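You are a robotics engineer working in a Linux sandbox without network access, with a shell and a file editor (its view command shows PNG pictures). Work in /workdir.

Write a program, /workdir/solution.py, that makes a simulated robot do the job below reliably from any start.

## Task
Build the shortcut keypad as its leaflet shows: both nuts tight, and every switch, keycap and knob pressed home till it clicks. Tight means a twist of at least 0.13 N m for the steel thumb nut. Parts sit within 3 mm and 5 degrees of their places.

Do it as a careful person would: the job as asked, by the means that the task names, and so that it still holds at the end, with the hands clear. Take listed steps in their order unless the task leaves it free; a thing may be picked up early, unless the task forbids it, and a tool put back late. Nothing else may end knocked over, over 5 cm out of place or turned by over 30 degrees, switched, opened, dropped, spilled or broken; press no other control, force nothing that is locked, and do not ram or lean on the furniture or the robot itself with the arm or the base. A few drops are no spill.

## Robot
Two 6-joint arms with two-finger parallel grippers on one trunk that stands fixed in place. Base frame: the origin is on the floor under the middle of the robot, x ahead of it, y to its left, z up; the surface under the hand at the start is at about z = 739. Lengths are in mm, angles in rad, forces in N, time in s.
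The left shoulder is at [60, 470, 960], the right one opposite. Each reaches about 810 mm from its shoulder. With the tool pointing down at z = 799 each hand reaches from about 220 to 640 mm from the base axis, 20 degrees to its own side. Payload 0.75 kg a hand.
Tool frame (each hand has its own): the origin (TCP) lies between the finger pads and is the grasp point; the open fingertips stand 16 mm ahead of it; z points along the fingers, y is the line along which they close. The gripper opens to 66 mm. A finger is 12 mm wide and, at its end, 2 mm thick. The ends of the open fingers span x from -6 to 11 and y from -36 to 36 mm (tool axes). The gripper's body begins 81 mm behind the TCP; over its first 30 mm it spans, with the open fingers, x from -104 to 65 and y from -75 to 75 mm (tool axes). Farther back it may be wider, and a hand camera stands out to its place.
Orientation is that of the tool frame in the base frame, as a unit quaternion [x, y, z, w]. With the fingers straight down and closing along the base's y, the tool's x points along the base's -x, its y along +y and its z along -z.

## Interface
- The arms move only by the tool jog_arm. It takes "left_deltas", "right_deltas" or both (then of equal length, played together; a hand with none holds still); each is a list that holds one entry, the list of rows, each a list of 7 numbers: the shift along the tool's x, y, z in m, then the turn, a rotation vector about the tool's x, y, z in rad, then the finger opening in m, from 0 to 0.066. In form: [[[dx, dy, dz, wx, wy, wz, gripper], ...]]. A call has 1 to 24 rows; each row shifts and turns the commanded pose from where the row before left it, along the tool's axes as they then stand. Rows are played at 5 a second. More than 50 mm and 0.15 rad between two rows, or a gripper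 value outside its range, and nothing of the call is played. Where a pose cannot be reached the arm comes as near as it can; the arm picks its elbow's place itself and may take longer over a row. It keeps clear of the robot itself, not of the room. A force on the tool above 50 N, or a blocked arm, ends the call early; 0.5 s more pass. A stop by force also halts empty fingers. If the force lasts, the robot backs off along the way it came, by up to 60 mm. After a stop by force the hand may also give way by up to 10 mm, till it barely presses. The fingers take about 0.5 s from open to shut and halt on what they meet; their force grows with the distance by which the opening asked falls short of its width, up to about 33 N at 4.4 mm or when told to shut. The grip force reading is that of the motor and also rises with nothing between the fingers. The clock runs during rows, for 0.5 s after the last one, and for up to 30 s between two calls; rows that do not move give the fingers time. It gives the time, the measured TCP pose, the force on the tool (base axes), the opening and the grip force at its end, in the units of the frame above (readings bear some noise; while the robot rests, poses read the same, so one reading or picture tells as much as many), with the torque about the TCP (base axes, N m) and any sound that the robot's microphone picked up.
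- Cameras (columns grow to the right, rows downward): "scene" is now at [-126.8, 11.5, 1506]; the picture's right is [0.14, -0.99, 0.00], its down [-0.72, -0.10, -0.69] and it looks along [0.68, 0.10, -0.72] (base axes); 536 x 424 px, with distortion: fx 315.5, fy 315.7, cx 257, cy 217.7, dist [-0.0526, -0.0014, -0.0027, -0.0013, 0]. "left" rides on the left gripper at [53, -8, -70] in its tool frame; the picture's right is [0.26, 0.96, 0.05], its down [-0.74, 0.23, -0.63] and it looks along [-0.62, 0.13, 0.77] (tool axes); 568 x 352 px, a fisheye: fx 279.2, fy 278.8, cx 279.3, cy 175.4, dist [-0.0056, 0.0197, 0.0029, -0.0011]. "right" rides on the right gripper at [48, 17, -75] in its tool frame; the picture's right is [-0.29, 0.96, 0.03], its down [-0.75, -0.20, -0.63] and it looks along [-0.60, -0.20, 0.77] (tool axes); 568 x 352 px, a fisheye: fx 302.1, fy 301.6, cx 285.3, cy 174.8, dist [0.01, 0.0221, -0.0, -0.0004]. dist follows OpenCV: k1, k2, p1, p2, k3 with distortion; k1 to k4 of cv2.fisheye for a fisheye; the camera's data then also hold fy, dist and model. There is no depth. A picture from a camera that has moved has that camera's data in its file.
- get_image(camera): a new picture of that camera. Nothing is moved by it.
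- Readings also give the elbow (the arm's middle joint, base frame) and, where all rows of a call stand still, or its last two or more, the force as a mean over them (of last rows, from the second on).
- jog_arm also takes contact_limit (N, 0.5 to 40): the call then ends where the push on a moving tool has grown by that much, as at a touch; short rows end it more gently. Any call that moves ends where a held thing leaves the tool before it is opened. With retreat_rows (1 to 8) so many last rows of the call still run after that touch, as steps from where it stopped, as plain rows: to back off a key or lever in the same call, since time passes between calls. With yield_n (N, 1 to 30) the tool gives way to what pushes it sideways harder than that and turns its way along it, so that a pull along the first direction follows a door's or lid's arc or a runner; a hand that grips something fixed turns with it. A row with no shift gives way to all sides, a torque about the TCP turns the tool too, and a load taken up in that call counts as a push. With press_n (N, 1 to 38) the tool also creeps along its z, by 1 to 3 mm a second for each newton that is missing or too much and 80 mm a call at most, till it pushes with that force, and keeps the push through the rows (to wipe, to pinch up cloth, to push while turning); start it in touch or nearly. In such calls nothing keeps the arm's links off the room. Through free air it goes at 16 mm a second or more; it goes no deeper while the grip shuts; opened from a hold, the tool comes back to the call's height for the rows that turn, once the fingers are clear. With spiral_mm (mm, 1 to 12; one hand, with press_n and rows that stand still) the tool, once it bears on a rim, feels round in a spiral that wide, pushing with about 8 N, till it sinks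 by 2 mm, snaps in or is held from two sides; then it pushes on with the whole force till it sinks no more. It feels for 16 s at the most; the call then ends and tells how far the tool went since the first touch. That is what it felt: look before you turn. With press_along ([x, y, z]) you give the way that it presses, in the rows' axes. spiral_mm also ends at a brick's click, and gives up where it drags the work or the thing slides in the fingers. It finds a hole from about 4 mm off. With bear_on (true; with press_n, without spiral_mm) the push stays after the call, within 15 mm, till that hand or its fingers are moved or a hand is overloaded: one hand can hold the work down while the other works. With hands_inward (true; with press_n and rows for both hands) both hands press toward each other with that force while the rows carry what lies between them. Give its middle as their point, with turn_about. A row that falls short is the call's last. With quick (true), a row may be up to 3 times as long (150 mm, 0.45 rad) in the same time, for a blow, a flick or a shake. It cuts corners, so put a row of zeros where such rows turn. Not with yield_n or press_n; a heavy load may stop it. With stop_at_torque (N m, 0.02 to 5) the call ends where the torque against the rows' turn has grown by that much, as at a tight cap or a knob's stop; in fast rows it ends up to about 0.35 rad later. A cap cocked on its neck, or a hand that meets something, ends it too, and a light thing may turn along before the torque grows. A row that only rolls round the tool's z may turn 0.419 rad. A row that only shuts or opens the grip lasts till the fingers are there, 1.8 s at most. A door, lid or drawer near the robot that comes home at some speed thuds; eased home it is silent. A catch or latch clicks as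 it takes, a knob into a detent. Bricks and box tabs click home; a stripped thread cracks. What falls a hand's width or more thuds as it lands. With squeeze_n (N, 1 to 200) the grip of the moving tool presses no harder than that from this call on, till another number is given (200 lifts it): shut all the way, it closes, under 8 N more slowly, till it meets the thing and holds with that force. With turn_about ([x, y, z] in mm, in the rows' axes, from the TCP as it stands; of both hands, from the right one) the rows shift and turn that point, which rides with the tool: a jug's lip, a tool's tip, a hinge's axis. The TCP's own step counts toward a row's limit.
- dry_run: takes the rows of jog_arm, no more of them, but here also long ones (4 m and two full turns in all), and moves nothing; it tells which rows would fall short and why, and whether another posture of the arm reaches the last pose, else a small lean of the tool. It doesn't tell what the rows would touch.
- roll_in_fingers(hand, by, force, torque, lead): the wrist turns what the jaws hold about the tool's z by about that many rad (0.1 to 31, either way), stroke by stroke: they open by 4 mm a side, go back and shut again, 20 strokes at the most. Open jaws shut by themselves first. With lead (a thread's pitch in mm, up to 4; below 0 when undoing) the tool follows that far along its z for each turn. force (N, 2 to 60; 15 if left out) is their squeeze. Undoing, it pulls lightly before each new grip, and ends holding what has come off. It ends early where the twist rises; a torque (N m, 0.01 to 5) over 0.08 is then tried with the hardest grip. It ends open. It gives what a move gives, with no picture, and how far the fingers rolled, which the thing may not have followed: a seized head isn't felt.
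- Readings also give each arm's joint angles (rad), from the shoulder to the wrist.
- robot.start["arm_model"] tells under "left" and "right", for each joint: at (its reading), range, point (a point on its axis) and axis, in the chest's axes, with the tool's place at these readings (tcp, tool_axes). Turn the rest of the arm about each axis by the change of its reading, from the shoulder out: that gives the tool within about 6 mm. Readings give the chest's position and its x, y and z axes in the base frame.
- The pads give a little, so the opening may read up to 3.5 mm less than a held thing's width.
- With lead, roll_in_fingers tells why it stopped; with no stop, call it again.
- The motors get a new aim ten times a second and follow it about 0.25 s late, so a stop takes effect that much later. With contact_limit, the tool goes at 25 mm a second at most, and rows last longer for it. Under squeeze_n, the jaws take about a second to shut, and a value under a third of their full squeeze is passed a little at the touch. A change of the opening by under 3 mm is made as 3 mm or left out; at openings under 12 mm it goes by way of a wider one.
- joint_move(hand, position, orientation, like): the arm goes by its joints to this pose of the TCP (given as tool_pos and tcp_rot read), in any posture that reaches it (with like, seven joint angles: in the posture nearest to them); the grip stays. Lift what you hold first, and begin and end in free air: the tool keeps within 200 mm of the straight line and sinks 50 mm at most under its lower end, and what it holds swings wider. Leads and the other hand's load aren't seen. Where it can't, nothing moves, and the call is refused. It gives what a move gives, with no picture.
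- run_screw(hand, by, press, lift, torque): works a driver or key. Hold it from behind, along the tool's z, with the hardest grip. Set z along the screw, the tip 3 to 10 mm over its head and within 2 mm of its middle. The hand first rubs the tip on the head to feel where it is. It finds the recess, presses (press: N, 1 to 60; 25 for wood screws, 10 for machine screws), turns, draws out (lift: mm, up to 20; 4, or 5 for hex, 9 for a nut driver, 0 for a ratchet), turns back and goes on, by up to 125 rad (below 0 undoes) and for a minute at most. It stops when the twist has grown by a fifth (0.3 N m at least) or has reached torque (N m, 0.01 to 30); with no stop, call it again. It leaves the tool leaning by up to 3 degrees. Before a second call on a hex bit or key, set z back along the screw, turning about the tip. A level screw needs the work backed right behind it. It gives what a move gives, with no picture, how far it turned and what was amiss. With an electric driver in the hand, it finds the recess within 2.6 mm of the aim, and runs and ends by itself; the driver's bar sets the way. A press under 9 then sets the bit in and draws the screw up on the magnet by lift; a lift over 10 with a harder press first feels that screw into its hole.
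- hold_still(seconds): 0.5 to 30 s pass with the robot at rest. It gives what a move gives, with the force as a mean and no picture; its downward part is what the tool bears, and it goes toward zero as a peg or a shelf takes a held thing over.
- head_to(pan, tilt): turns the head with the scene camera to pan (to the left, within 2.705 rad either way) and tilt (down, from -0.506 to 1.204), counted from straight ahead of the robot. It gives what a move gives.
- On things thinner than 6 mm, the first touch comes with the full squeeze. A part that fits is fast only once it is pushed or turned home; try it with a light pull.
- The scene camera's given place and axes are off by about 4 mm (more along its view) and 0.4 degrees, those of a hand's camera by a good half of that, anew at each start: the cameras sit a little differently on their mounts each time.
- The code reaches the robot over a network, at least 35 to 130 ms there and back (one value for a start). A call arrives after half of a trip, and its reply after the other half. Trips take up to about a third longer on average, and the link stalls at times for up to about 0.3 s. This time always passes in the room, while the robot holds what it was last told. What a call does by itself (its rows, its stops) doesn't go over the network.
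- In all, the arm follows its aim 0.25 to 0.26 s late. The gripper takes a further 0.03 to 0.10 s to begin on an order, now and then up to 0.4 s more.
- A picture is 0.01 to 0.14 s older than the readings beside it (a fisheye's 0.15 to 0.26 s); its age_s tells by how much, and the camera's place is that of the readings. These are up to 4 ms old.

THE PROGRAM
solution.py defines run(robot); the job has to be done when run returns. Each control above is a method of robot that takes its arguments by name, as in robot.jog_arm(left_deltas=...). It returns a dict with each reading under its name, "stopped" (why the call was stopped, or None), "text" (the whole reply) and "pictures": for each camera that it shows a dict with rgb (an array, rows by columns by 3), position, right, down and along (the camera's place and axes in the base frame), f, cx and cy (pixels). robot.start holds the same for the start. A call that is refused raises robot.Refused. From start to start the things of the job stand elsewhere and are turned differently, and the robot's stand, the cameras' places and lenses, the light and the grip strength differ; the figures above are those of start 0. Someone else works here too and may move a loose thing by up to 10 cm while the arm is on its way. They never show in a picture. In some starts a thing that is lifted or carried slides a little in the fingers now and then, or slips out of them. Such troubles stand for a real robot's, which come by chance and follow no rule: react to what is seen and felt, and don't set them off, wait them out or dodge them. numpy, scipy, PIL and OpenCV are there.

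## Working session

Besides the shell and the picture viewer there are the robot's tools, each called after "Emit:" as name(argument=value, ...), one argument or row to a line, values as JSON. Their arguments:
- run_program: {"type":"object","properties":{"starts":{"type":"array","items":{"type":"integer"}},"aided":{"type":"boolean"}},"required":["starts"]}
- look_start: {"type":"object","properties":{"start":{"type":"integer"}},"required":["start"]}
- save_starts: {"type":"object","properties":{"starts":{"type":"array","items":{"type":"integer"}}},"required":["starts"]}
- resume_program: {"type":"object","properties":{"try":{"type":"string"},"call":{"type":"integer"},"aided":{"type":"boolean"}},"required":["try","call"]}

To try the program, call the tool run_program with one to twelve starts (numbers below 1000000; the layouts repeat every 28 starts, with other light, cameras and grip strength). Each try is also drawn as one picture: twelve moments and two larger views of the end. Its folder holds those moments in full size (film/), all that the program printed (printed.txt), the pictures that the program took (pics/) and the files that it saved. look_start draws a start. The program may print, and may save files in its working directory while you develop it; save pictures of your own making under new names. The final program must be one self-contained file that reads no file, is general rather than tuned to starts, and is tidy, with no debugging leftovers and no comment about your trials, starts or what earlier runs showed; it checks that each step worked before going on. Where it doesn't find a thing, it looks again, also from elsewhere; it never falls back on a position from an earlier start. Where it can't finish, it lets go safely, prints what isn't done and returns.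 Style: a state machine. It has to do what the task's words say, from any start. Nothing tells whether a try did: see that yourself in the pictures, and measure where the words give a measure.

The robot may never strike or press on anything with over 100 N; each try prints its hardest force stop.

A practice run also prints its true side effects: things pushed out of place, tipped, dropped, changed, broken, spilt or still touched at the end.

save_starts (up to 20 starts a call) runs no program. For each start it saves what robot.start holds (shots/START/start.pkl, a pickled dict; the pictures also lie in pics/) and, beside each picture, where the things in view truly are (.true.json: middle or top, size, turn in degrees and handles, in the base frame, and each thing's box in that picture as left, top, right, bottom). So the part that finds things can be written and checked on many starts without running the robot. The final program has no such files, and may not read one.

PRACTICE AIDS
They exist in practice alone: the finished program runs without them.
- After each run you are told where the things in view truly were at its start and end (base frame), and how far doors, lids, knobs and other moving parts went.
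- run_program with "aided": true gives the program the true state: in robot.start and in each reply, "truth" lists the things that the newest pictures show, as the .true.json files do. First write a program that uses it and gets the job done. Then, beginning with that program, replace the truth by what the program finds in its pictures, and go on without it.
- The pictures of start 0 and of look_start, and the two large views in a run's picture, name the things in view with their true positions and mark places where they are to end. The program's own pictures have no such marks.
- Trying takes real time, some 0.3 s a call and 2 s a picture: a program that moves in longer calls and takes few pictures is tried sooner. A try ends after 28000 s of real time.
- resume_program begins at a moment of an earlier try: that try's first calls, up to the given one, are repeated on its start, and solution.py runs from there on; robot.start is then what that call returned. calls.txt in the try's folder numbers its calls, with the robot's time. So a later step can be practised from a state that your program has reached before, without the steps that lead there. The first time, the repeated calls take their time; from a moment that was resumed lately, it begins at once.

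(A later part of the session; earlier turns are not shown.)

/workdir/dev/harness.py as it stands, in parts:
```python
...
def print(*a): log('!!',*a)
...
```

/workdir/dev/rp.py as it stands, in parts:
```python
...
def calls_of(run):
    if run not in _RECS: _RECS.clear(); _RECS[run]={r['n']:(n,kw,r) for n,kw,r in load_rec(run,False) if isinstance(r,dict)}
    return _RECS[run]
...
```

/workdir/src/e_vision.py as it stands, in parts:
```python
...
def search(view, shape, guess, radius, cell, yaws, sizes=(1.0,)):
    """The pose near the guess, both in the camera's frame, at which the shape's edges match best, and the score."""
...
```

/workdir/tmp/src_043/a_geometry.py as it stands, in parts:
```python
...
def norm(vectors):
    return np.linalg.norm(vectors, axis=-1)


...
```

Emit:
run_program(
  starts=[28,30,33,35,36,38,39,40],
  aided=true,
)

```text
start 28: the program ran to its end; ended at 2859 s after 1771 calls; force stops 1, the hardest at 51 N; side effects: none; picture: runs/044_start28/film.png
truly, at the start (base frame, mm): keypad base middle [575.0, 106.0, 753.0], turned -76.0 degrees; keypad circuit board middle [401.0, -58.0, 749.0], turned -91.0 degrees; switch plate middle [367.0, 244.0, 762.0], turned -75.0 degrees; steel thumb nut middle [446.0, 207.0, 744.0], turned 48.0 degrees; steel thumb nut middle [393.0, 99.0, 744.0], turned -71.0 degrees; pink key switch middle [510.0, 263.0, 748.0], turned -145.0 degrees; orange key switch middle [465.0, 1.0, 748.0], turned -21.0 degrees; yellow key switch middle [437.0, 255.0, 748.0], turned 15.0 degrees; red key switch middle [591.0, 410.0, 748.0], turned 41.0 degrees; green key switch middle [428.0, 313.0, 748.0], turned -95.0 degrees; blue key switch middle [308.0, 205.0, 748.0], turned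 -52.0 degrees; white key switch middle [424.0, 392.0, 748.0], turned 22.0 degrees; pink keycap middle [600.0, 325.0, 744.0], turned 82.0 degrees; yellow keycap middle [476.0, -33.0, 744.0], turned 4.0 degrees; green keycap middle [462.0, 118.0, 744.0], turned -80.0 degrees; blue keycap middle [493.0, -101.0, 744.0], turned -108.0 degrees
truly, at the end (base frame, mm): keypad base middle [387.0, 5.0, 753.0], turned -97.0 degrees; keypad circuit board middle [387.0, 5.0, 767.0], turned -97.0 degrees; switch plate middle [387.0, 5.0, 761.0], turned -97.0 degrees; steel thumb nut middle [410.0, 99.0, 768.0], turned 173.0 degrees; orange key switch middle [377.0, 52.0, 765.0], turned -97.0 degrees; yellow key switch middle [374.0, 30.0, 765.0], turned 173.0 degrees; red key switch middle [371.0, 7.0, 765.0], turned -7.0 degrees; green key switch middle [369.0, -16.0, 765.0], turned 174.0 degrees; blue key switch middle [366.0, -39.0, 765.0], turned 83.0 degrees; white key switch middle [363.0, -62.0, 765.0], turned -97.0 degrees; pink keycap middle [379.0, 75.0, 775.0], turned 83.0 degrees; orange keycap middle [377.0, 52.0, 775.0], turned -97.0 degrees; yellow keycap middle [374.0, 30.0, 775.0], turned -97.0 degrees; red keycap middle [371.0, 7.0, 775.0], turned 82.0 degrees; green keycap middle [369.0, -16.0, 775.0], turned -96.0 degrees; blue keycap middle [366.0, -39.0, 775.0], turned -97.0 degrees

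start 30: the program ran to its end; ended at 3083 s after 2011 calls; force stops 4, the hardest at 53 N; side effects: none; picture: runs/044_start30/film.png
truly, at the start (base frame, mm): keypad base middle [531.0, 34.0, 744.0], turned -92.0 degrees; keypad circuit board middle [365.0, 137.0, 749.0], turned -90.0 degrees; switch plate middle [425.0, -112.0, 743.0], turned -91.0 degrees; steel thumb nut middle [530.0, -259.0, 734.0], turned -25.0 degrees; steel thumb nut middle [414.0, -268.0, 734.0], turned -9.0 degrees; pink key switch middle [545.0, 203.0, 744.0], turned 163.0 degrees; orange key switch middle [640.0, 169.0, 738.0], turned 19.0 degrees; yellow key switch middle [663.0, 277.0, 738.0], turned 9.0 degrees; red key switch middle [448.0, 88.0, 738.0], turned 126.0 degrees; green key switch middle [376.0, 283.0, 738.0], turned 161.0 degrees; blue key switch middle [452.0, 321.0, 738.0], turned -96.0 degrees; white key switch middle [524.0, 298.0, 744.0], turned -60.0 degrees; pink keycap middle [347.0, -247.0, 734.0], turned -11.0 degrees; orange keycap middle [446.0, 143.0, 734.0], turned 147.0 degrees; yellow keycap middle [560.0, -235.0, 734.0], turned -66.0 degrees; red keycap middle [545.0, -194.0, 734.0], turned 89.0 degrees
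truly, at the end (base frame, mm): keypad base middle [470.0, 1.0, 744.0], turned -93.0 degrees; keypad circuit board middle [470.0, 1.0, 758.0], turned -93.0 degrees; switch plate middle [469.0, 2.0, 752.0], turned -93.0 degrees; steel thumb nut middle [530.0, -259.0, 734.0], turned -25.0 degrees; steel thumb nut middle [477.0, -95.0, 759.0], turned -30.0 degrees; pink key switch middle [457.0, 72.0, 755.0], turned -2.0 degrees; orange key switch middle [456.0, 49.0, 755.0], turned -93.0 degrees; yellow key switch middle [455.0, 25.0, 755.0], turned -2.0 degrees; red key switch middle [454.0, 2.0, 755.0], turned -92.0 degrees; green key switch middle [453.0, -21.0, 755.0], turned -94.0 degrees; blue key switch middle [452.0, -44.0, 755.0], turned -2.0 degrees; white key switch middle [451.0, -67.0, 755.0], turned -93.0 degrees; pink keycap middle [457.0, 72.0, 765.0], turned -92.0 degrees; orange keycap middle [456.0, 49.0, 765.0], turned -93.0 degrees; yellow keycap middle [455.0, 25.0, 765.0], turned -1.0 degrees; red keycap middle [454.0, 2.0, 765.0], turned 177.0 degrees

start 33: the program ran to its end; ended at 821 s after 247 calls; force stops 0; side effects: none; picture: runs/044_start33/film.png
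truly, at the start (base frame, mm): keypad base middle [502.0, 78.0, 755.0], turned -74.0 degrees; keypad circuit board middle [366.0, -99.0, 751.0], turned 100.0 degrees; switch plate middle [313.0, 185.0, 762.0], turned -81.0 degrees; steel thumb nut middle [477.0, -75.0, 745.0], turned 101.0 degrees; steel thumb nut middle [429.0, 37.0, 745.0], turned -140.0 degrees; green key switch middle [597.0, 378.0, 749.0], turned -74.0 degrees; orange key switch middle [349.0, 308.0, 749.0], turned 137.0 degrees; yellow key switch middle [492.0, 279.0, 756.0], turned -127.0 degrees; red key switch middle [319.0, 352.0, 749.0], turned 132.0 degrees; blue key switch middle [359.0, 248.0, 749.0], turned -68.0 degrees; pink key switch middle [417.0, 199.0, 749.0], turned -58.0 degrees; white key switch middle [383.0, 114.0, 749.0], turned 74.0 degrees; green keycap middle [461.0, -269.0, 745.0], turned -53.0 degrees; orange keycap middle [506.0, -154.0, 745.0], turned 129.0 degrees; yellow keycap middle [602.0, -164.0, 745.0], turned -177.0 degrees; red keycap middle [301.0, -73.0, 745.0], turned -170.0 degrees
truly, at the end (base frame, mm): keypad base middle [456.0, 24.0, 755.0], turned -90.0 degrees; keypad circuit board middle [389.0, 20.0, 763.0], turned -84.0 degrees; switch plate middle [313.0, 185.0, 762.0], turned -81.0 degrees; steel thumb nut middle [390.0, -429.0, 745.0], turned 43.0 degrees; yellow key switch middle [492.0, 279.0, 756.0], turned -127.0 degrees; pink key switch middle [417.0, 199.0, 749.0], turned -58.0 degrees; green keycap middle [461.0, -269.0, 745.0], turned -53.0 degrees; orange keycap middle [506.0, -154.0, 745.0], turned 129.0 degrees; yellow keycap middle [602.0, -164.0, 745.0], turned -177.0 degrees; red keycap middle [301.0, -73.0, 745.0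], turned -170.0 degrees; blue keycap middle [549.0, -183.0, 745.0], turned 102.0 degrees; pink keycap middle [546.0, -98.0, 745.0], turned -1.0 degrees; white keycap middle [279.0, 22.0, 745.0], turned -47.0 degrees; black knob middle [512.0, -217.0, 748.0], turned -177.0 degrees; black knob middle [349.0, 53.0, 748.0], turned -48.0 degrees; board rest middle [315.0, 184.0, 755.0], turned 101.0 degrees

start 35: the program ran to its end; ended at 2893 s after 1715 calls; force stops 0; side effects: none; picture: runs/044_start35/film.png
truly, at the start (base frame, mm): keypad base middle [434.0, -18.0, 752.0], turned -67.0 degrees; keypad circuit board middle [581.0, 357.0, 747.0], turned -174.0 degrees; switch plate middle [320.0, -108.0, 750.0], turned 92.0 degrees; steel thumb nut middle [252.0, -30.0, 742.0], turned -169.0 degrees; steel thumb nut middle [516.0, -221.0, 742.0], turned -148.0 degrees; blue key switch middle [258.0, 98.0, 746.0], turned 22.0 degrees; yellow key switch middle [299.0, 315.0, 746.0], turned 152.0 degrees; green key switch middle [548.0, 51.0, 746.0], turned 15.0 degrees; pink key switch middle [250.0, 313.0, 746.0], turned -23.0 degrees; red key switch middle [356.0, 230.0, 746.0], turned 91.0 degrees; white key switch middle [376.0, 138.0, 746.0], turned 66.0 degrees; blue keycap middle [400.0, -269.0, 742.0], turned -28.0 degrees; orange keycap middle [415.0, -179.0, 742.0], turned 161.0 degrees; yellow keycap middle [511.0, -164.0, 742.0], turned -38.0 degrees; green keycap middle [263.0, -96.0, 742.0], turned 6.0 degrees; pink keycap middle [538.0, 0.0, 742.0], turned 174.0 degrees
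truly, at the end (base frame, mm): keypad base middle [392.0, 4.0, 752.0], turned -80.0 degrees; keypad circuit board middle [391.0, 4.0, 765.0], turned -80.0 degrees; switch plate middle [391.0, 4.0, 759.0], turned -80.0 degrees; steel thumb nut middle [386.0, 97.0, 766.0], turned 5.0 degrees; yellow key switch middle [373.0, 23.0, 763.0], turned -80.0 degrees; green key switch middle [377.0, 1.0, 763.0], turned -80.0 degrees; red key switch middle [385.0, -43.0, 763.0], turned 11.0 degrees; white key switch middle [412.0, -86.0, 769.0], turned -156.0 degrees; blue keycap middle [365.0, 67.0, 772.0], turned -80.0 degrees; orange keycap middle [369.0, 45.0, 772.0], turned 14.0 degrees; yellow keycap middle [373.0, 23.0, 772.0], turned -80.0 degrees; green keycap middle [377.0, 1.0, 772.0], turned -80.0 degrees; pink keycap middle [538.0, 0.0, 742.0], turned 174.0 degrees; red keycap middle [385.0, -43.0, 772.0], turned -80.0 degrees; white keycap middle [252.0, 17.0, 742.0], turned 133.0 degrees; black knob middle [412.0, -26.0, 771.0], turned -10.0 degrees

start 36: the program ran to its end; ended at 2138 s after 1391 calls; force stops 0; side effects: none; picture: runs/044_start36/film.png
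truly, at the start (base frame, mm): keypad base middle [493.0, 134.0, 752.0], turned -88.0 degrees; keypad circuit board middle [318.0, 273.0, 757.0], turned 92.0 degrees; switch plate middle [331.0, -36.0, 749.0], turned 91.0 degrees; steel thumb nut middle [406.0, -73.0, 742.0], turned 161.0 degrees; steel thumb nut middle [403.0, 9.0, 742.0], turned 64.0 degrees; blue key switch middle [372.0, 378.0, 746.0], turned -172.0 degrees; orange key switch middle [493.0, 408.0, 746.0], turned 69.0 degrees; yellow key switch middle [551.0, 324.0, 746.0], turned 55.0 degrees; green key switch middle [367.0, 103.0, 746.0], turned 162.0 degrees; pink key switch middle [552.0, 242.0, 746.0], turned 122.0 degrees; red key switch middle [557.0, 68.0, 746.0], turned -115.0 degrees; white key switch middle [575.0, 394.0, 746.0], turned -27.0 degrees; blue keycap middle [523.0, -26.0, 742.0], turned -26.0 degrees; orange keycap middle [403.0, 75.0, 742.0], turned -79.0 degrees; yellow keycap middle [457.0, -100.0, 742.0], turned -126.0 degrees; green keycap middle [419.0, 180.0, 742.0], turned -161.0 degrees
truly, at the end (base frame, mm): keypad base middle [368.0, 18.0, 752.0], turned -94.0 degrees; keypad circuit board middle [368.0, 18.0, 766.0], turned -94.0 degrees; switch plate middle [368.0, 18.0, 760.0], turned -94.0 degrees; steel thumb nut middle [373.0, -82.0, 767.0], turned -140.0 degrees; steel thumb nut middle [386.0, 116.0, 767.0], turned 140.0 degrees; green key switch middle [352.0, 19.0, 764.0], turned 86.0 degrees; pink key switch middle [350.0, -5.0, 764.0], turned 86.0 degrees; blue keycap middle [357.0, 91.0, 774.0], turned -5.0 degrees; orange keycap middle [355.0, 67.0, 774.0], turned -94.0 degrees; yellow keycap middle [354.0, 43.0, 774.0], turned 173.0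 degrees; green keycap middle [352.0, 19.0, 774.0], turned 176.0 degrees; pink keycap middle [350.0, -5.0, 774.0], turned -94.0 degrees; red keycap middle [349.0, -28.0, 774.0], turned -4.0 degrees; white keycap middle [347.0, -52.0, 774.0], turned -94.0 degrees; black knob middle [386.0, 53.0, 773.0], turned 157.0 degrees; black knob middle [381.0, -18.0, 773.0], turned -147.0 degrees

start 38: the program ran to its end; ended at 1191 s after 691 calls; force stops 6, the hardest at 51 N; side effects: none; picture: runs/044_start38/film.png
truly, at the start (base frame, mm): keypad base middle [490.0, 88.0, 743.0], turned -79.0 degrees; keypad circuit board middle [296.0, 234.0, 747.0], turned -90.0 degrees; switch plate middle [323.0, -42.0, 741.0], turned 89.0 degrees; steel thumb nut middle [462.0, 412.0, 733.0], turned -1.0 degrees; steel thumb nut middle [425.0, 95.0, 733.0], turned -27.0 degrees; pink key switch middle [297.0, 376.0, 737.0], turned 47.0 degrees; orange key switch middle [561.0, 381.0, 737.0], turned 39.0 degrees; yellow key switch middle [532.0, 328.0, 737.0], turned -74.0 degrees; green key switch middle [455.0, 241.0, 737.0], turned 5.0 degrees; blue key switch middle [407.0, 369.0, 743.0], turned 7.0 degrees; white key switch middle [261.0, 83.0, 737.0], turned -147.0 degrees; pink keycap middle [399.0, -188.0, 733.0], turned -100.0 degrees; orange keycap middle [587.0, -158.0, 733.0], turned 145.0 degrees; yellow keycap middle [408.0, 178.0, 733.0], turned -16.0 degrees; green keycap middle [470.0, -144.0, 733.0], turned 69.0 degrees; red keycap middle [432.0, -36.0, 733.0], turned -140.0 degrees
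truly, at the end (base frame, mm): keypad base middle [462.0, 314.0, 754.0], turned -112.0 degrees; keypad circuit board middle [459.0, 316.0, 768.0], turned -112.0 degrees; switch plate middle [460.0, 316.0, 762.0], turned -112.0 degrees; steel thumb nut middle [463.0, 423.0, 736.0], turned 109.0 degrees; steel thumb nut middle [392.0, -261.0, 733.0], turned -117.0 degrees; pink key switch middle [297.0, 376.0, 737.0], turned 47.0 degrees; orange key switch middle [561.0, 381.0, 737.0], turned 39.0 degrees; red key switch middle [640.0, 432.0, 737.0], turned -71.0 degrees; blue key switch middle [447.0, 401.0, 742.0], turned -1.0 degrees; pink keycap middle [399.0, -188.0, 733.0], turned -100.0 degrees; green keycap middle [470.0, -144.0, 733.0], turned 69.0 degrees; red keycap middle [323.0, -215.0, 733.0], turned -150.0 degrees; white keycap middle [264.0, -74.0, 733.0], turned -51.0 degrees; black knob middle [389.0, -134.0, 736.0], turned -146.0 degrees; power lead middle [406.0, -415.0, 730.0]; green shorts middle [343.0, 605.0, 759.0], its own corners (two of the hem, then the upper outer ends) [[299.0, 634.0, 729.0], [334.0, 523.0, 729.0], [379.0, 564.0, 732.0], [397.0, 599.0, 729.0]], the middle of its top edge [454.0, 586.0, 748.0], 23% lying open

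start 39: the program ran to its end; ended at 464 s after 291 calls; force stops 0; side effects: none; picture: runs/044_start39/film.png
truly, at the start (base frame, mm): keypad base middle [559.0, -103.0, 748.0], turned 97.0 degrees; keypad circuit board middle [364.0, -204.0, 743.0], turned 93.0 degrees; switch plate middle [488.0, 86.0, 751.0], turned 28.0 degrees; steel thumb nut middle [712.0, -302.0, 738.0], turned -108.0 degrees; steel thumb nut middle [480.0, -398.0, 738.0], turned 34.0 degrees; blue key switch middle [628.0, -25.0, 742.0], turned -105.0 degrees; orange key switch middle [479.0, -55.0, 742.0], turned -48.0 degrees; yellow key switch middle [432.0, 189.0, 742.0], turned -168.0 degrees; green key switch middle [382.0, 155.0, 742.0], turned 113.0 degrees; pink key switch middle [333.0, 235.0, 742.0], turned 125.0 degrees; red key switch middle [438.0, -42.0, 742.0], turned -156.0 degrees; white key switch middle [624.0, 148.0, 742.0], turned -164.0 degrees; blue keycap middle [550.0, 46.0, 738.0], turned -31.0 degrees; orange keycap middle [703.0, 231.0, 738.0], turned 176.0 degrees; yellow keycap middle [453.0, -120.0, 738.0], turned 58.0 degrees; green keycap middle [688.0, -387.0, 738.0], turned 91.0 degrees
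truly, at the end (base frame, mm): keypad base middle [549.0, -73.0, 748.0], turned 98.0 degrees; keypad circuit board middle [365.0, -203.0, 743.0], turned 93.0 degrees; switch plate middle [488.0, 86.0, 751.0], turned 28.0 degrees; steel thumb nut middle [712.0, -302.0, 738.0], turned -108.0 degrees; blue key switch middle [628.0, -25.0, 742.0], turned -105.0 degrees; orange key switch middle [408.0, -471.0, 742.0], turned -120.0 degrees; yellow key switch middle [432.0, 189.0, 742.0], turned -168.0 degrees; green key switch middle [382.0, 155.0, 742.0], turned 113.0 degrees; pink key switch middle [333.0, 235.0, 742.0], turned 125.0 degrees; red key switch middle [438.0, -42.0, 742.0], turned -156.0 degrees; white key switch middle [624.0, 148.0, 742.0], turned -164.0 degrees; blue keycap middle [391.0, -50.0, 738.0], turned -29.0 degrees; orange keycap middle [703.0, 231.0, 738.0], turned 176.0 degrees; yellow keycap middle [453.0, -120.0, 738.0], turned 58.0 degrees; green keycap middle [688.0, -387.0, 738.0], turned 91.0 degrees; pink keycap middle [434.0, -184.0, 738.0], turned -159.0 degrees

start 40: the program ran to its end; ended at 2292 s after 1437 calls; force stops 1, the hardest at 52 N; side effects: none; picture: runs/044_start40/film.png
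truly, at the start (base frame, mm): keypad base middle [455.0, 37.0, 742.0], turned -86.0 degrees; keypad circuit board middle [310.0, 190.0, 747.0], turned -94.0 degrees; switch plate middle [322.0, -120.0, 740.0], turned -85.0 degrees; steel thumb nut middle [656.0, -302.0, 732.0], turned 126.0 degrees; steel thumb nut middle [348.0, 267.0, 732.0], turned 89.0 degrees; green key switch middle [540.0, 14.0, 736.0], turned -168.0 degrees; yellow key switch middle [555.0, 354.0, 736.0], turned 112.0 degrees; red key switch middle [360.0, 152.0, 736.0], turned 42.0 degrees; blue key switch middle [474.0, 265.0, 742.0], turned 57.0 degrees; pink key switch middle [617.0, 305.0, 736.0], turned -91.0 degrees; white key switch middle [489.0, 353.0, 736.0], turned 153.0 degrees; green keycap middle [486.0, -251.0, 732.0], turned 65.0 degrees; orange keycap middle [567.0, -258.0, 732.0], turned 89.0 degrees; yellow keycap middle [518.0, 94.0, 732.0], turned -51.0 degrees; red keycap middle [545.0, -43.0, 732.0], turned 89.0 degrees; blue keycap middle [436.0, -187.0, 732.0], turned 176.0 degrees
truly, at the end (base frame, mm): keypad base middle [411.0, 8.0, 742.0], turned -89.0 degrees; keypad circuit board middle [411.0, 8.0, 755.0], turned -89.0 degrees; switch plate middle [411.0, 8.0, 749.0], turned -89.0 degrees; steel thumb nut middle [656.0, -302.0, 732.0], turned 126.0 degrees; steel thumb nut middle [421.0, 101.0, 756.0], turned 7.0 degrees; yellow key switch middle [396.0, 30.0, 753.0], turned 90.0 degrees; red key switch middle [396.0, 8.0, 753.0], turned 1.0 degrees; white key switch middle [397.0, -59.0, 753.0], turned -179.0 degrees; green keycap middle [395.0, 75.0, 762.0], turned 1.0 degrees; orange keycap middle [567.0, -258.0, 732.0], turned 89.0 degrees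; yellow keycap middle [396.0, 30.0, 762.0], turned -88.0 degrees; red keycap middle [396.0, 8.0, 762.0], turned 91.0 degrees; blue keycap middle [396.0, -14.0, 762.0], turned -89.0 degrees; pink keycap middle [397.0, -36.0, 762.0], turned -88.0 degrees; white keycap middle [397.0, -59.0, 762.0], turned 91.0 degrees; black knob middle [425.0, 42.0, 761.0], turned 159.0 degrees
```

```bash
cd /workdir; sort -k4 -n -r tmp/mem.log | head -2; for r in runs/044_*; do echo == $r; grep '!!' $r/out.txt | cut -c1-150; done
```

```text
22:47:39 Mem: 3984 1845 1380 13 1005 2139 4.82 2.28 1.17 15/170 10061
22:47:19 Mem: 3984 1805 1364 13 1060 2178 2.40 1.69 0.96 7/170 10055
== runs/044_start28
273 t450 !! circuit board: the keypad did not come along
533 t869 !! thumb nut 1: it does not sink into its seat
806 t1309 !! thumb nut 2: it does not sink into its seat
877 t1443 !! thumb nut 2: it does not sink into its seat
947 t1576 !! thumb nut 2: it does not sink into its seat
970 t1608 !! SKIP thumb nut 2
1437 t2303 !! keycap 7: the hand does not get down to it
1448 t2324 !! keycap 7: the right arm was stopped: stopped in row 7 (right hand): the force on the tool passed its limit at 51 N (the readings are fro
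1592 t2584 !! keycap 7: the hand does not get down to it
1599 t2596 !! SKIP keycap 7
== runs/044_start30
659 t986 !! SKIP thumb nut 1
711 t1092 !! thumb nut 2: it does not sink into its seat
980 t1489 !! switch 2: it did not click
1049 t1589 !! switch 3: it did not click
1155 t1750 !! switch 5: the left arm was stopped: stopped in row 3 (left hand): the force on the tool passed its limit at 50 N (the readings are from 
1423 t2165 !! keycap 1: the right arm was stopped: stopped in row 2 (right hand): the force on the tool passed its limit at 50 N (the readings are fro
1444 t2201 !! keycap 1: the right arm was stopped: stopped in row 3 (right hand): the force on the tool passed its limit at 50 N (the readings are fro
1686 t2565 !! keycap 5: the right arm was stopped: stopped in row 3 (right hand): the force on the tool passed its limit at 53 N (the readings are fro
1849 t2810 !! knob 2: the right arm was stopped: stopped in row 3 (right hand): the held thing left the tool; the commanded pose is now the measured o
1861 t2833 !! knob 2: it does not sit at its place
1943 t2986 !! knob 2: the keypad is not where it was
1985 t3045 !! knob 2: the keypad is not where it was
2008 t3077 !! SKIP knob 2
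== runs/044_start33
180 t314 !! circuit board: the right arm was stopped: stopped in row 11 (right hand): the held thing left the tool; the commanded pose is now the meas
193 t371 !! circuit board: a big part is not to be found
205 t475 !! circuit board: a big part is not to be found
217 t578 !! circuit board: a big part is not to be found
229 t682 !! circuit board: a big part is not to be found
241 t785 !! circuit board: a big part is not to be found
== runs/044_start35
262 t475 !! thumb nut 1: it does not sink into its seat
339 t633 !! thumb nut 1: it does not sink into its seat
529 t917 !! thumb nut 1: the left arm was stopped: stopped in row 1 (left hand): the held thing left the tool; the commanded pose is now the measured 
597 t1037 !! thumb nut 2: the keypad is not where it was
668 t1170 !! thumb nut 2: it does not sink into its seat
737 t1302 !! thumb nut 2: it does not sink into its seat
806 t1432 !! thumb nut 2: it does not sink into its seat
829 t1465 !! SKIP thumb nut 2
952 t1639 !! switch 4: the hand does not get down to it
1028 t1761 !! switch 5: the fingers missed it
1040 t1782 !! switch 5: no hand gets at it
1052 t1801 !! switch 5: no hand gets at it
1064 t1820 !! switch 5: no hand gets at it
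1076 t1839 !! switch 5: no hand gets at it
1088 t1858 !! switch 5: no hand gets at it
1095 t1868 !! SKIP switch 5
1160 t1963 !! switch 7: it does not sit at its place
1433 t2437 !! SKIP switch 7
1546 t2632 !! keycap 4: it is no longer there
== runs/044_start36
644 t1041 !! thumb nut 2: it does not sink into its seat
== runs/044_start38
245 t420 !! keycap 6: the left arm was stopped: stopped in row 4 (left hand): the held thing left the tool; the commanded pose is now the measured one
443 t741 !! thumb nut 1: it does not sink into its seat
512 t872 !! thumb nut 1: it does not sink into its seat
583 t1004 !! thumb nut 1: it does not sink into its seat
651 t1134 !! thumb nut 1: it does not sink into its seat
657 t1144 !! thumb nut 1: the left arm was stopped: stopped in row 9 (left hand): the force on the tool passed its limit at 50 N (the readings are fro
663 t1152 !! thumb nut 1: the left arm was stopped: stopped in row 7 (left hand): the force on the tool passed its limit at 51 N (the readings are fro
669 t1159 !! thumb nut 1: the left arm was stopped: stopped in row 7 (left hand): the force on the tool passed its limit at 51 N (the readings are fro
675 t1167 !! thumb nut 1: the left arm was stopped: stopped in row 6 (left hand): the force on the tool passed its limit at 50 N (the readings are fro
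681 t1175 !! thumb nut 1: the left arm was stopped: stopped in row 7 (left hand): the force on the tool passed its limit at 50 N (the readings are fro
687 t1183 !! thumb nut 1: the left arm was stopped: stopped in row 7 (left hand): the force on the tool passed its limit at 50 N (the readings are fro
687 t1183 !! Not done: thumb nut 1, thumb nut 2, switch 1, switch 2, switch 3, switch 4, switch 5, switch 6, switch 7, keycap 1, keycap 2, keycap 3, k
== runs/044_start39
181 t318 !! circuit board: the keypad is not where it was
213 t360 !! circuit board: the keypad is not where it was
244 t401 !! circuit board: the keypad is not where it was
273 t440 !! circuit board: the keypad is not where it was
== runs/044_start40
161 t281 !! switch plate: it does not go onto the studs
424 t670 !! thumb nut 2: the hand does not get down to it
444 t703 !! thumb nut 2: the hand does not get down to it
467 t742 !! thumb nut 2: the hand does not get down to it
489 t775 !! thumb nut 2: the hand does not get down to it
514 t817 !! thumb nut 2: the hand does not get down to it
531 t853 !! thumb nut 2: the right arm was stopped: stopped in row 4 (right hand): the force on the tool passed its limit at 52 N (the readings are fr
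539 t869 !! SKIP thumb nut 2
650 t1077 !! switch 1: it does not sink into its seat
923 t1526 !! SKIP switch 2
978 t1638 !! switch 3: it did not click
```

```bash
cd /workdir && cat dev/w.sh; dev/w.sh 044_start28 460 600 | cut -c1-170 | head -70
```

```text
#!/bin/bash
# w.sh run from to [grep -v]
awk -v a=$2 -v b=$3 '$1>=a && $1<=b' /workdir/runs/$1/out.txt | sed 's/  */ /g; s/ cpu[0-9]*//; s/\[ /[/g; s/ t[0-9]* / /' | grep -v "${4:-CARRY\|PICK\|move }" | cut -c1-120
465 inspect thumb nut 0.77 tip0.0 [517.2 170.9 -2.1] col1 0.23
465 MAKE_ROOM thumb nut 1
465 keypad [508. 3.] -> [418. -7.]
465 SLIDE thumb nut 1
469 gap 2.6
473 gap 2.9
481 MAKE_ROOM thumb nut 1
481 keypad [421. -6.] -> [421. -6.]
481 FIND thumb nut 1
486 inspect thumb nut 0.77 tip0.0 [453.2 206.6 -2.6] col1 0.21
486 PLAN left direct lean -0.00 at [454. 206. 754.] hind 0.00
496 gap 13.8
500 at [1.2 -1.3 55.2 0.7 1.2 -0.1] | steel thu 427 91 z56 yaw166 tilt0
502 at [-0.9 0.1 38.4 -0.4 0.6 -0. ] | steel thu 426 89 z39 yaw166 tilt1
502 SEAT thumb nut 1
504 fit keypad s0.81 v0.13 m3.1 [0.2 1.1 0.1 -0. -0. -0.7]
504 at [0.4 0.1 28.6 -1.2 -0.1 0.8] | steel thu 428 90 z29 yaw166 tilt0
507 at [0. 0.5 29. -1.3 0.3 0.1] | steel thu 427 90 z29 yaw165 tilt0
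510 at [0.5 -0.1 29.3 -1.5 0. -0.3] | steel thu 427 91 z29 yaw164 tilt0
513 at [-0.1 0.4 29.8 -1.2 -0.1 -0. ] | steel thu 426 91 z29 yaw165 tilt0
516 at [0.3 0. 29.9 -1.2 0. -0.3] | steel thu 426 91 z29 yaw164 tilt1
519 at [-0.2 0.3 30.1 -1. 0.2 0.1] | steel thu 425 91 z29 yaw165 tilt1
522 at [0.2 -0.1 30.2 -0.8 -0.7 -0.3] | steel thu 425 91 z29 yaw165 tilt1
525 at [-0.3 0.2 30.3 -0.5 -0.6 0.2] | steel thu 425 91 z29 yaw165 tilt2
528 at [-0. -0.2 30.3 -0.8 -0.8 0.2] | steel thu 425 91 z29 yaw165 tilt2
531 at [-0.5 0.2 30.3 -0.6 -0.5 -0. ] | steel thu 425 90 z29 yaw165 tilt2
533 !! thumb nut 1: it does not sink into its seat
533 RECOVER thumb nut 1
536 SET_DOWN thumb nut 1
544 unsettled [-0.1 0.19 0.6 -0. ]
550 inspect thumb nut 0.73 tip0.0 [454.6 205.5 -2.6] col1 0.28
550 RECOVER thumb nut 1
557 MAKE_ROOM thumb nut 1
557 keypad [419. -6.] -> [419. -6.]
557 FIND thumb nut 1
562 inspect thumb nut 0.80 tip0.0 [454.4 205.9 -2.7] col1 0.19
562 PLAN left direct lean -0.00 at [455. 205. 754.] hind 0.00
570 gap 13.8
574 at [-1.2 -0.4 55.8 -0.3 1.6 -0.5] | steel thu 425 89 z55 yaw166 tilt1
576 at [-0.1 -0.4 40.1 0.1 1. 0. ] | steel thu 425 90 z40 yaw167 tilt2
576 SEAT thumb nut 1
578 at [0.1 -3.1 29. -0.7 0.8 -0.1] | steel thu 427 91 z29 yaw167 tilt2
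581 at [0.3 0.5 29.2 -0.2 1.2 -0.1] | steel thu 424 91 z29 yaw165 tilt0
584 at [0.2 0.4 29.5 -0.1 0.8 -0. ] | steel thu 424 91 z29 yaw164 tilt0
587 at [0.1 0.4 29.8 -0.3 0.9 -0.1] | steel thu 424 91 z29 yaw164 tilt0
590 at [0. 0.3 29.8 -0.6 1.4 -0.2] | steel thu 424 92 z29 yaw163 tilt0
593 at [-0.2 0.3 29.9 -0.7 1.5 -0.1] | steel thu 423 92 z29 yaw164 tilt0
596 at [-0.2 0.2 30.1 -1.1 1.6 -0.3] | steel thu 423 92 z29 yaw163 tilt0
599 at [-0.3 0.3 30.2 -1.2 2. -0.1] | steel thu 423 93 z29 yaw163 tilt0
599 START_THREAD thumb nut 1
```

```bash
cd /workdir && cat > tmp/t.py <<'EOF'
exec(open('/workdir/dev/rp.py').read())
import re
name=sys.argv[1]
for pat in sys.argv[2:]:
  for d in sorted(glob.glob('/workdir/runs/'+pat)):
    run=d.split('/')[-1]; L=open(d+'/out.txt').read().split('\n'); C=calls_of(run)
    for i,l in enumerate(L):
        if 'SEAT '+name in l:
            n=int(l.split()[0]); side='left' if 'left_deltas' in C[n+1][1] else 'right'; o=[]; z0=None
            for x in L[i+1:]:
                w=x.split()
                if len(w)>2 and w[2]=='at':
                    k=int(w[0])-1; z=C[k][2][side+'_tool_pos'][2]; z0=z0 or z
                    v=[float(a) for a in re.search(r'\[(.*?)\]',x).group(1).split()]; tz=re.search(r' z(-?\d+)',x)
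                    o.append('%.1f,%.1f,%.1f/%.1f/%s'%(v[0],v[1],v[2],z-z0,tz and tz.group(1)))
                elif len(w)>2 and (w[2].isupper() or w[2]=='!!'): break
            builtins.print(run[2:],n,side[0],' '.join(o[:5]),len(o),w[2])
EOF
cp tmp/t.py dev/st.py; python3 dev/st.py thumb '04[234]*'
```

```text
2_start29 568 l -0.5,0.5,29.6/0.0/29 0.2,-0.8,29.3/0.1/29 -0.0,-0.7,29.4/0.2/29 -0.0,-0.6,29.2/0.1/29 -0.0,-0.7,29.4/0.1/29 10 !!
2_start29 639 l 1.2,-0.3,26.8/0.0/29 1 START_THREAD
2_start29 759 r 0.1,0.3,27.8/0.0/29 1 START_THREAD
2_start31 425 r 0.9,0.3,28.1/0.0/None 1 START_THREAD
2_start31 534 l -0.2,0.3,28.7/0.0/None 1 START_THREAD
2_start32 382 l 0.5,0.5,27.7/0.0/30 1 START_THREAD
2_start32 609 r 0.1,-0.1,28.8/0.0/30 1 START_THREAD
2_start37 352 r 0.6,-0.2,26.6/0.0/27 1 START_THREAD
2_start37 612 l -0.1,0.2,27.5/0.0/27 1 START_THREAD
3_start33 322 l 0.5,0.1,28.6/0.0/30 0.5,0.2,28.6/0.0/30 2 START_THREAD
3_start33 450 r -0.2,0.2,29.4/0.0/30 -0.2,0.0,29.2/-0.1/30 2 START_THREAD
3_start34 346 l -0.3,0.1,29.8/0.0/30 -0.5,0.1,29.9/0.2/30 2 START_THREAD
3_start34 489 r 0.2,-0.4,29.0/0.0/30 -0.1,-0.4,29.4/0.0/30 2 START_THREAD
3_start38 408 l 0.4,-0.1,29.4/0.0/30 0.3,-0.1,29.5/0.1/30 2 START_THREAD
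3_start38 564 r 0.0,-0.5,29.5/0.0/30 -0.3,1.3,30.0/-0.1/30 -0.1,0.4,29.5/-0.2/30 -0.2,0.3,29.6/-0.5/30 4 START_THREAD
3_start41 507 l 0.0,0.1,27.3/0.0/28 1 START_THREAD
3_start41 673 r -0.1,0.4,27.8/0.0/28 -0.2,0.2,27.9/0.0/28 2 START_THREAD
4_start28 502 l 0.4,0.1,28.6/0.0/29 0.0,0.5,29.0/-0.1/29 0.5,-0.1,29.3/0.0/29 -0.1,0.4,29.8/0.0/29 0.3,0.0,29.9/0.0/29 10 !!
4_start28 576 l 0.1,-3.1,29.0/0.0/29 0.3,0.5,29.2/-0.2/29 0.2,0.4,29.5/-0.3/29 0.1,0.4,29.8/-0.4/29 0.0,0.3,29.8/-0.4/29 8 START_THREAD
4_start28 775 r -4.3,1.3,28.1/0.0/None 0.1,-0.1,28.2/0.0/None -0.3,0.5,28.5/0.2/None 0.2,-0.1,28.4/0.3/None -0.4,-0.0,28.5/0.3/None 10 !!
4_start28 846 r -3.1,-0.2,29.2/0.0/38 -0.3,-0.0,29.2/0.1/38 -0.4,0.2,28.8/0.1/38 0.1,-0.1,29.0/0.1/38 -0.4,0.5,29.1/0.0/38 10 !!
4_start28 916 r -3.2,1.0,28.1/0.0/40 0.3,-0.3,28.4/-0.2/40 0.0,0.3,28.2/-0.3/40 0.3,-0.2,28.5/0.0/40 -0.1,0.3,28.4/0.0/40 10 !!
4_start30 680 r -3.3,0.6,28.9/0.0/29 -0.0,0.1,28.1/-0.5/29 -0.2,-0.1,28.2/-0.3/29 0.3,0.2,28.3/-0.3/29 -0.0,0.5,28.8/-0.3/29 10 !!
4_start30 753 r -3.7,0.6,28.6/0.0/29 0.6,0.0,28.1/-0.6/29 0.8,0.3,28.2/-0.9/29 3 START_THREAD
4_start35 231 l 1.0,-3.3,29.6/0.0/27 0.1,-0.1,29.9/-0.4/28 0.1,0.1,29.9/-0.5/28 -0.6,0.3,29.9/-0.6/28 -0.3,-0.2,29.9/-0.7/28 10 !!
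4_start35 308 l 1.0,-2.7,29.5/0.0/28 -0.3,-0.0,29.2/-0.2/28 -0.1,-0.3,29.2/0.0/28 -0.2,0.3,29.3/-0.1/28 0.8,0.4,29.3/0.1/28 10 !!
4_start35 384 l 1.5,-4.4,29.9/0.0/27 0.2,0.4,29.5/-0.5/28 0.2,0.4,29.1/-0.6/28 0.1,0.4,29.1/-0.7/28 0.0,0.3,29.2/-0.8/28 7 START_THREAD
4_start35 589 r -1.6,-0.8,30.3/0.0/28 -1.6,-1.2,30.7/0.2/28 2 !!
4_start35 637 r -1.2,-0.7,30.1/0.0/28 -1.1,-0.6,30.3/0.2/28 -1.6,-0.6,30.7/0.3/28 -0.9,-0.4,30.6/0.2/28 -1.7,-0.8,30.8/0.0/28 10 !!
4_start35 706 r -1.1,-0.5,30.5/0.0/28 -1.2,-0.5,30.8/0.1/28 -1.2,-0.5,30.8/-0.1/28 -0.4,-0.3,30.7/-0.3/28 -1.6,-0.7,31.1/-0.1/28 10 !!
4_start35 775 r -3.7,-2.9,30.9/0.0/28 -1.2,-0.5,30.9/0.0/28 -1.7,-0.8,31.0/-0.2/28 0.0,0.4,31.2/-0.6/28 -0.5,0.6,30.8/-0.6/28 10 !!
4_start36 505 l -0.7,-3.2,28.1/0.0/30 0.9,-0.1,27.0/-1.3/29 2 START_THREAD
4_start36 613 r -3.4,0.5,28.4/0.0/30 -0.1,0.3,27.1/-0.4/29 -0.1,0.4,27.3/-0.2/29 -0.2,0.3,27.6/-0.4/29 0.4,0.1,27.4/-0.4/29 10 !!
4_start36 686 r 1.6,-1.7,30.7/0.0/33 -0.2,0.7,28.1/-3.7/29 2 START_THREAD
4_start38 412 l 0.6,-3.3,29.3/0.0/30 0.2,0.0,29.4/-0.4/30 0.3,-0.0,29.5/-0.2/30 -0.0,0.0,29.5/-0.3/30 0.1,0.0,29.6/-0.5/30 10 !!
4_start38 481 l 0.4,-3.1,28.6/0.0/30 0.3,0.1,28.8/-0.2/30 0.2,0.1,29.2/-0.2/30 0.1,0.0,29.1/-0.5/30 0.0,0.0,29.3/-0.4/30 10 !!
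4_start38 552 l 0.2,0.1,29.3/0.0/30 0.0,0.1,29.3/-0.1/30 -0.1,0.2,29.6/-0.1/30 -0.1,0.2,29.8/-0.4/30 -0.1,0.2,29.6/-0.2/30 10 !!
4_start38 620 l 0.9,0.1,28.8/0.0/30 0.9,0.1,29.3/0.1/30 0.7,0.2,29.2/-0.4/30 0.6,0.2,29.3/-0.4/30 0.6,0.2,29.7/-0.3/30 10 !!
4_start40 298 l -0.2,-2.9,28.9/0.0/27 -0.1,0.1,28.2/-0.8/27 2 START_THREAD
```

```bash
cd /workdir && python3 dev/st.py switch '044*' | sed 's/\/None//g' | cut -c1-140; python3 dev/st.py k '044*' | sed 's/\/None//g' | cut -c1-140
```

```text
4_start28 988 l 2.8,0.6,20.9/0.0/21 0.0,0.4,17.4/-3.3/18 2 PRESS
4_start28 1070 l -0.0,3.1,21.7/0.0/21 0.1,-0.1,17.7/-3.4/18 2 PRESS
4_start28 1096 l -2.0,-0.7,20.7/0.0/22 0.9,0.1,16.9/-3.6/18 2 PRESS
4_start28 1129 l 0.3,2.6,21.7/0.0/22 -0.3,-0.2,19.4/-2.0/19 2 PRESS
4_start28 1154 l 0.3,2.6,22.1/0.0/21 -0.3,-0.3,18.1/-3.2/18 2 PRESS
4_start28 1183 l 0.3,-3.3,22.8/0.0/22 0.3,0.2,19.4/-3.2/18 2 PRESS
4_start28 1210 l -0.5,-3.6,24.0/0.0/21 0.1,0.4,20.3/-3.1/18 2 PRESS
4_start30 893 l -3.1,-0.2,20.6/0.0/22 1.1,0.6,17.1/-3.1/18 2 PRESS
4_start30 945 l 0.3,-2.4,20.3/0.0/22 0.1,0.5,17.8/-2.5/19 2 PRESS
4_start30 1022 l 2.6,-0.1,21.0/0.0/21 -0.2,0.0,18.4/-2.8/19 2 PRESS
4_start30 1088 l 0.2,-3.1,22.3/0.0/22 0.4,0.3,18.9/-3.3/18 2 PRESS
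4_start30 1132 l 0.6,-3.0,22.6/0.0/22 -0.0,0.2,19.6/-2.9/18 2 PRESS
4_start30 1185 l 0.2,-4.0,20.6/0.0/22 0.1,0.2,16.9/-3.3/18 2 PRESS
4_start30 1288 r -0.1,-2.5,21.7/0.0/22 0.2,0.3,18.0/-3.3/18 2 PRESS
4_start35 847 l -1.3,2.2,22.4/0.0/20 -1.2,-0.1,18.9/-3.3/17 2 PRESS
4_start35 877 l -0.2,2.2,23.3/0.0/20 -1.1,-0.3,21.4/-2.3/18 2 PRESS
4_start35 907 l -1.2,-3.6,23.1/0.0/20 -0.3,0.2,19.8/-2.7/17 2 PRESS
4_start35 987 l 0.4,-2.3,20.6/0.0/20 -0.6,0.2,18.3/-1.8/19 2 PRESS
4_start35 1113 l -0.3,2.2,21.6/0.0/20 -0.5,-0.3,18.5/-2.8/17 2 PRESS
4_start35 1143 l 0.3,-2.8,23.3/0.0/20 0.4,0.2,20.4/-2.4/18 2 PRESS
4_start36 792 l 0.8,3.4,22.0/0.0/22 -0.5,-0.4,18.6/-3.0/19 2 PRESS
4_start36 875 l 0.7,4.2,21.7/0.0/23 0.2,0.1,17.9/-3.3/19 2 PRESS
4_start36 901 l 1.1,3.5,21.1/0.0/22 0.3,-0.2,17.4/-3.5/19 2 PRESS
4_start36 927 l 0.5,3.2,21.9/0.0/22 -0.2,-0.4,18.2/-3.5/19 2 PRESS
4_start36 955 l -3.5,1.9,21.8/0.0/22 0.2,-0.1,17.9/-3.5/19 2 PRESS
4_start36 1007 l -0.2,3.2,22.2/0.0/22 -0.5,-0.4,18.2/-3.6/19 2 PRESS
4_start36 1048 l -0.2,4.1,23.7/0.0/22 -1.7,-0.6,20.3/-3.4/19 2 PRESS
4_start40 619 l -1.9,-1.5,19.0/0.0/20 0.1,0.4,18.0/-0.8/19 0.1,0.2,18.4/-0.4/20 0.1,0.7,18.2/-0.6/19 0.3,0.4,18.6/-0.4/20 10 !!
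4_start40 700 l -3.4,-1.1,19.9/0.0/20 -0.2,0.3,17.5/-1.6/18 2 PRESS
4_start40 945 l -2.1,-0.8,21.0/0.0/21 -0.0,0.2,18.6/-2.0/19 2 PRESS
4_start40 1024 l -1.2,2.4,22.2/0.0/20 -0.3,-0.1,19.9/-2.0/18 2 PRESS
4_start40 1072 l -0.6,2.4,21.7/0.0/20 -0.4,-0.4,19.7/-1.7/18 2 PRESS
4_start40 1122 l -0.7,3.1,21.9/0.0/20 0.2,0.1,18.3/-3.0/17 2 PRESS
4_start40 1162 l -0.6,-3.8,23.7/0.0/20 -0.4,-1.5,22.9/-0.1/20 -0.4,0.2,19.3/-3.4/17 3 PRESS
4_start28 1235 l 2.9,-0.3,35.9/0.0/34 -0.9,0.1,33.2/-2.3/32 2 PRESS
4_start28 1289 l 2.7,0.4,35.1/0.0/34 -0.2,0.2,32.9/-1.9/32 2 PRESS
4_start28 1314 r -1.0,-2.5,34.8/0.0/34 0.1,0.3,32.3/-2.5/32 2 PRESS
4_start28 1343 r -0.5,2.9,33.8/0.0/34 0.2,0.0,32.3/-1.6/32 2 PRESS
4_start28 1376 l -1.3,2.6,35.5/0.0/34 -0.5,-0.4,32.8/-2.4/32 2 PRESS
4_start28 1412 r 0.2,-2.3,34.2/0.0/34 0.3,0.4,32.0/-2.0/32 2 PRESS
4_start28 1723 l 0.5,-2.3,38.4/0.0 1.0,0.2,35.2/-3.0 2 PRESS
4_start28 1757 r 0.3,-3.0,37.5/0.0 0.6,-0.6,31.2/-6.3 2 PRESS
4_start30 1394 r -0.4,4.7,32.3/0.0/35 -0.3,0.2,29.7/-2.5/32 2 PRESS
4_start30 1483 l -3.0,-0.2,33.9/0.0/35 0.1,0.0,31.8/-1.8/32 2 PRESS
4_start30 1557 l 3.0,-0.4,35.8/0.0/35 -0.9,-0.2,33.5/-2.4/33 2 PRESS
4_start30 1633 l 2.1,-0.3,35.8/0.0/35 -1.2,-0.1,33.2/-2.6/32 2 PRESS
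4_start30 1660 r -0.1,-2.9,35.3/0.0/32 -0.7,0.2,33.0/-2.1/32 2 PRESS
4_start30 1711 r 0.2,3.2,34.2/0.0/35 0.1,-0.4,32.3/-1.8/33 2 PRESS
4_start30 1756 r -0.1,3.7,34.4/0.0/32 0.1,-0.1,32.1/-1.8/32 2 PRESS
4_start30 1798 l 2.4,1.5,37.9/0.0 1.3,0.1,37.0/-0.9 2 PRESS
4_start30 1841 r 1.5,-2.3,38.8/0.0 0.7,-0.5,37.3/-1.4 2 PRESS
4_start35 1476 l -0.5,3.2,35.5/0.0/32 -1.1,-0.3,31.6/-3.8/29 2 PRESS
4_start35 1505 r -1.1,3.5,37.8/0.0/32 -1.7,-0.0,36.9/-1.4/31 2 PRESS
4_start35 1530 r 2.0,-0.3,36.2/0.0/32 -0.7,-0.2,32.9/-2.4/30 2 PRESS
4_start35 1625 r 3.8,-0.1,34.8/0.0/33 0.1,0.1,31.9/-2.7/30 2 PRESS
4_start35 1649 r 3.1,-0.4,34.0/0.0/33 0.4,-0.2,30.7/-3.3/29 2 PRESS
4_start35 1675 l 0.3,2.2,37.8/0.0 0.9,0.5,33.9/-4.0 2 PRESS
4_start35 1702 r 3.4,-2.9,38.4/0.0 1.3,-0.5,35.1/-3.5 2 PRESS
4_start36 1083 r -0.1,4.3,35.4/0.0/35 -0.2,0.3,33.0/-2.2/33 2 PRESS
4_start36 1112 l 0.5,3.3,35.0/0.0/35 -0.1,-0.2,32.6/-2.3/33 2 PRESS
4_start36 1151 l 0.8,3.0,34.9/0.0/35 -0.8,-0.3,33.1/-2.3/33 2 PRESS
4_start36 1192 l 0.4,3.6,34.6/0.0/35 -0.1,-0.2,32.5/-2.0/33 2 PRESS
4_start36 1222 r -0.6,-3.0,34.2/0.0/32 0.1,0.3,32.0/-2.2/32 2 PRESS
4_start36 1249 r 0.1,-3.4,34.4/0.0 0.1,0.0,32.3/-2.0 2 PRESS
4_start36 1277 r -0.0,-2.7,34.9/0.0 -0.8,0.6,32.6/-1.8 2 PRESS
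4_start36 1320 l -0.6,2.7,39.7/0.0 -0.3,-0.6,34.8/-5.3 2 PRESS
4_start36 1363 r -2.7,-0.2,37.1/0.0 0.8,0.2,33.7/-3.2 2 PRESS
4_start40 1220 l -0.5,3.1,34.7/0.0/32 -0.2,-0.7,32.3/-2.2/30 2 PRESS
4_start40 1248 l 0.3,2.5,35.2/0.0/32 -0.1,-0.5,32.5/-2.6/30 2 PRESS
4_start40 1280 r -4.0,0.0,38.2/0.0/33 0.2,1.1,35.8/-2.2/31 2 PRESS
4_start40 1305 r -0.1,-2.5,35.0/0.0/33 -0.4,0.8,32.9/-2.4/30 2 PRESS
4_start40 1330 r -0.0,-2.8,34.8/0.0/32 -0.5,0.5,32.7/-2.1/30 2 PRESS
4_start40 1362 r -0.5,-2.8,34.8/0.0 -0.8,0.7,32.7/-2.3 2 PRESS
4_start40 1391 l -0.4,2.7,36.8/0.0 1.5,0.6,32.5/-4.2 2 PRESS
4_start40 1423 r -1.7,-2.0,37.3/0.0 1.7,-0.7,32.3/-4.5 2 PRESS
```

```bash
cd /workdir && cat > dev/pr.py <<'EOF'
import sys,glob,re,numpy as np
for pat in sys.argv[1:]:
  for d in sorted(glob.glob('/workdir/runs/'+pat)):
    L=open(d+'/out.txt').read().split('\n'); out=[]
    for i,l in enumerate(L):
        w=l.split()
        if len(w)>2 and w[2] in('PRESS','PUSH_HOME'):
            s=(w[3][0:2]+w[4]) if w[2]=='PRESS' else '+'; last='-'; snap=False
            for x in L[i+1:]:
                v=x.split()
                if len(v)>2 and v[2].isupper(): break
                if 'snap' in x: snap=1
                if 'stopped in' in x and '>>' in x: last+='STOP'
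                if len(v)>2 and v[2]=='press' and snap!=2:
                    f=float(v[3]); F=np.array([float(a) for a in re.findall(r'\[(.*?)\]',x)[-1].split(',')])
                    if f==round(f) and f>2: last='%d/%d'%(f,np.linalg.norm(F))+('' if norm_ok(F) else '(h%d)'%np.hypot(*F[:2])) if (norm_ok:=lambda F:np.hypot(*F[:2])<15) else ''
                    if snap: snap=2
            out.append(s+':'+last+('*' if snap else ''))
    print(d[-7:],' '.join(out).replace(' +','+'))
EOF
python3 dev/pr.py '044*'
```

```text
start28 sw1:8/11* sw2:8/18* sw3:26/29* sw4:8/11* sw5:8/11* sw6:8/16* sw7:8/11* ke1:20/19* ke2:8/11* ke3:26/37(h25)* ke4:26/35(h25)* ke5:20/24* ke6:14/23(h15)* kn1:26/28* kn2:26/27*
start30 sw1:26/28+:26/28(h17)* sw2:26/28(h17)+:30/43(h31)+:26/29(h19)* sw3:26/35(h27)+:30/45(h33)+:30/33(h21)* sw4:26/26(h18)+:14/17* sw5:26/30(h22)+:8/12STOP sw6:26/22+:20/21* sw7:26/26+:20/21* ke1:26/23+:38/49(h36)STOP+:20/22STOP+:14/16* ke2:26/29(h21)+:26/29(h15)* ke3:26/27(h18)+:34/34(h17)* ke4:20/28(h22)* ke5:26/21+:20/24STOP* ke6:26/20+:14/21* ke7:26/20+:26/24* kn1:26/41(h32)+:-* kn2:14/22(h20)STOP
start33 
start35 sw1:26/26* sw2:26/27* sw3:26/34(h24)+:26/28(h20)* sw4:26/33(h24)+:26/37(h28)* sw6:20/22* sw7:26/40(h31) ke1:- ke2:8/15* ke3:8/9* ke4:8/19* ke6:- kn1:14/22(h15)* kn2:14/19*
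start36 sw1:8/18* sw2:20/21* sw3:14/15* sw4:14/18* sw5:26/24+:26/33(h21)* sw6:26/33(h19)+:14/22(h15)* sw7:14/20* ke1:26/31(h17)* ke2:20/21* ke3:26/29(h16)+:26/35(h16)* ke4:26/29(h15)* ke5:26/32(h19)* ke6:26/25* ke7:26/26+:26/32* kn1:26/33(h18)+:26/30* kn2:26/25+:20/24*
start38 
start39 
start40 sw1:20/25(h15)* sw3:26/33(h19)+:38/48(h24)+:38/36(h19)* sw4:26/31(h18)+:20/18* sw5:26/34(h27)+:14/17* sw6:26/30(h23)* sw7:26/27(h19)* ke1:20/27(h16)* ke3:14/19(h15)* ke4:8/14* ke5:14/18* ke6:14/18* ke7:14/13* kn1:20/18* kn2:20/19*
```

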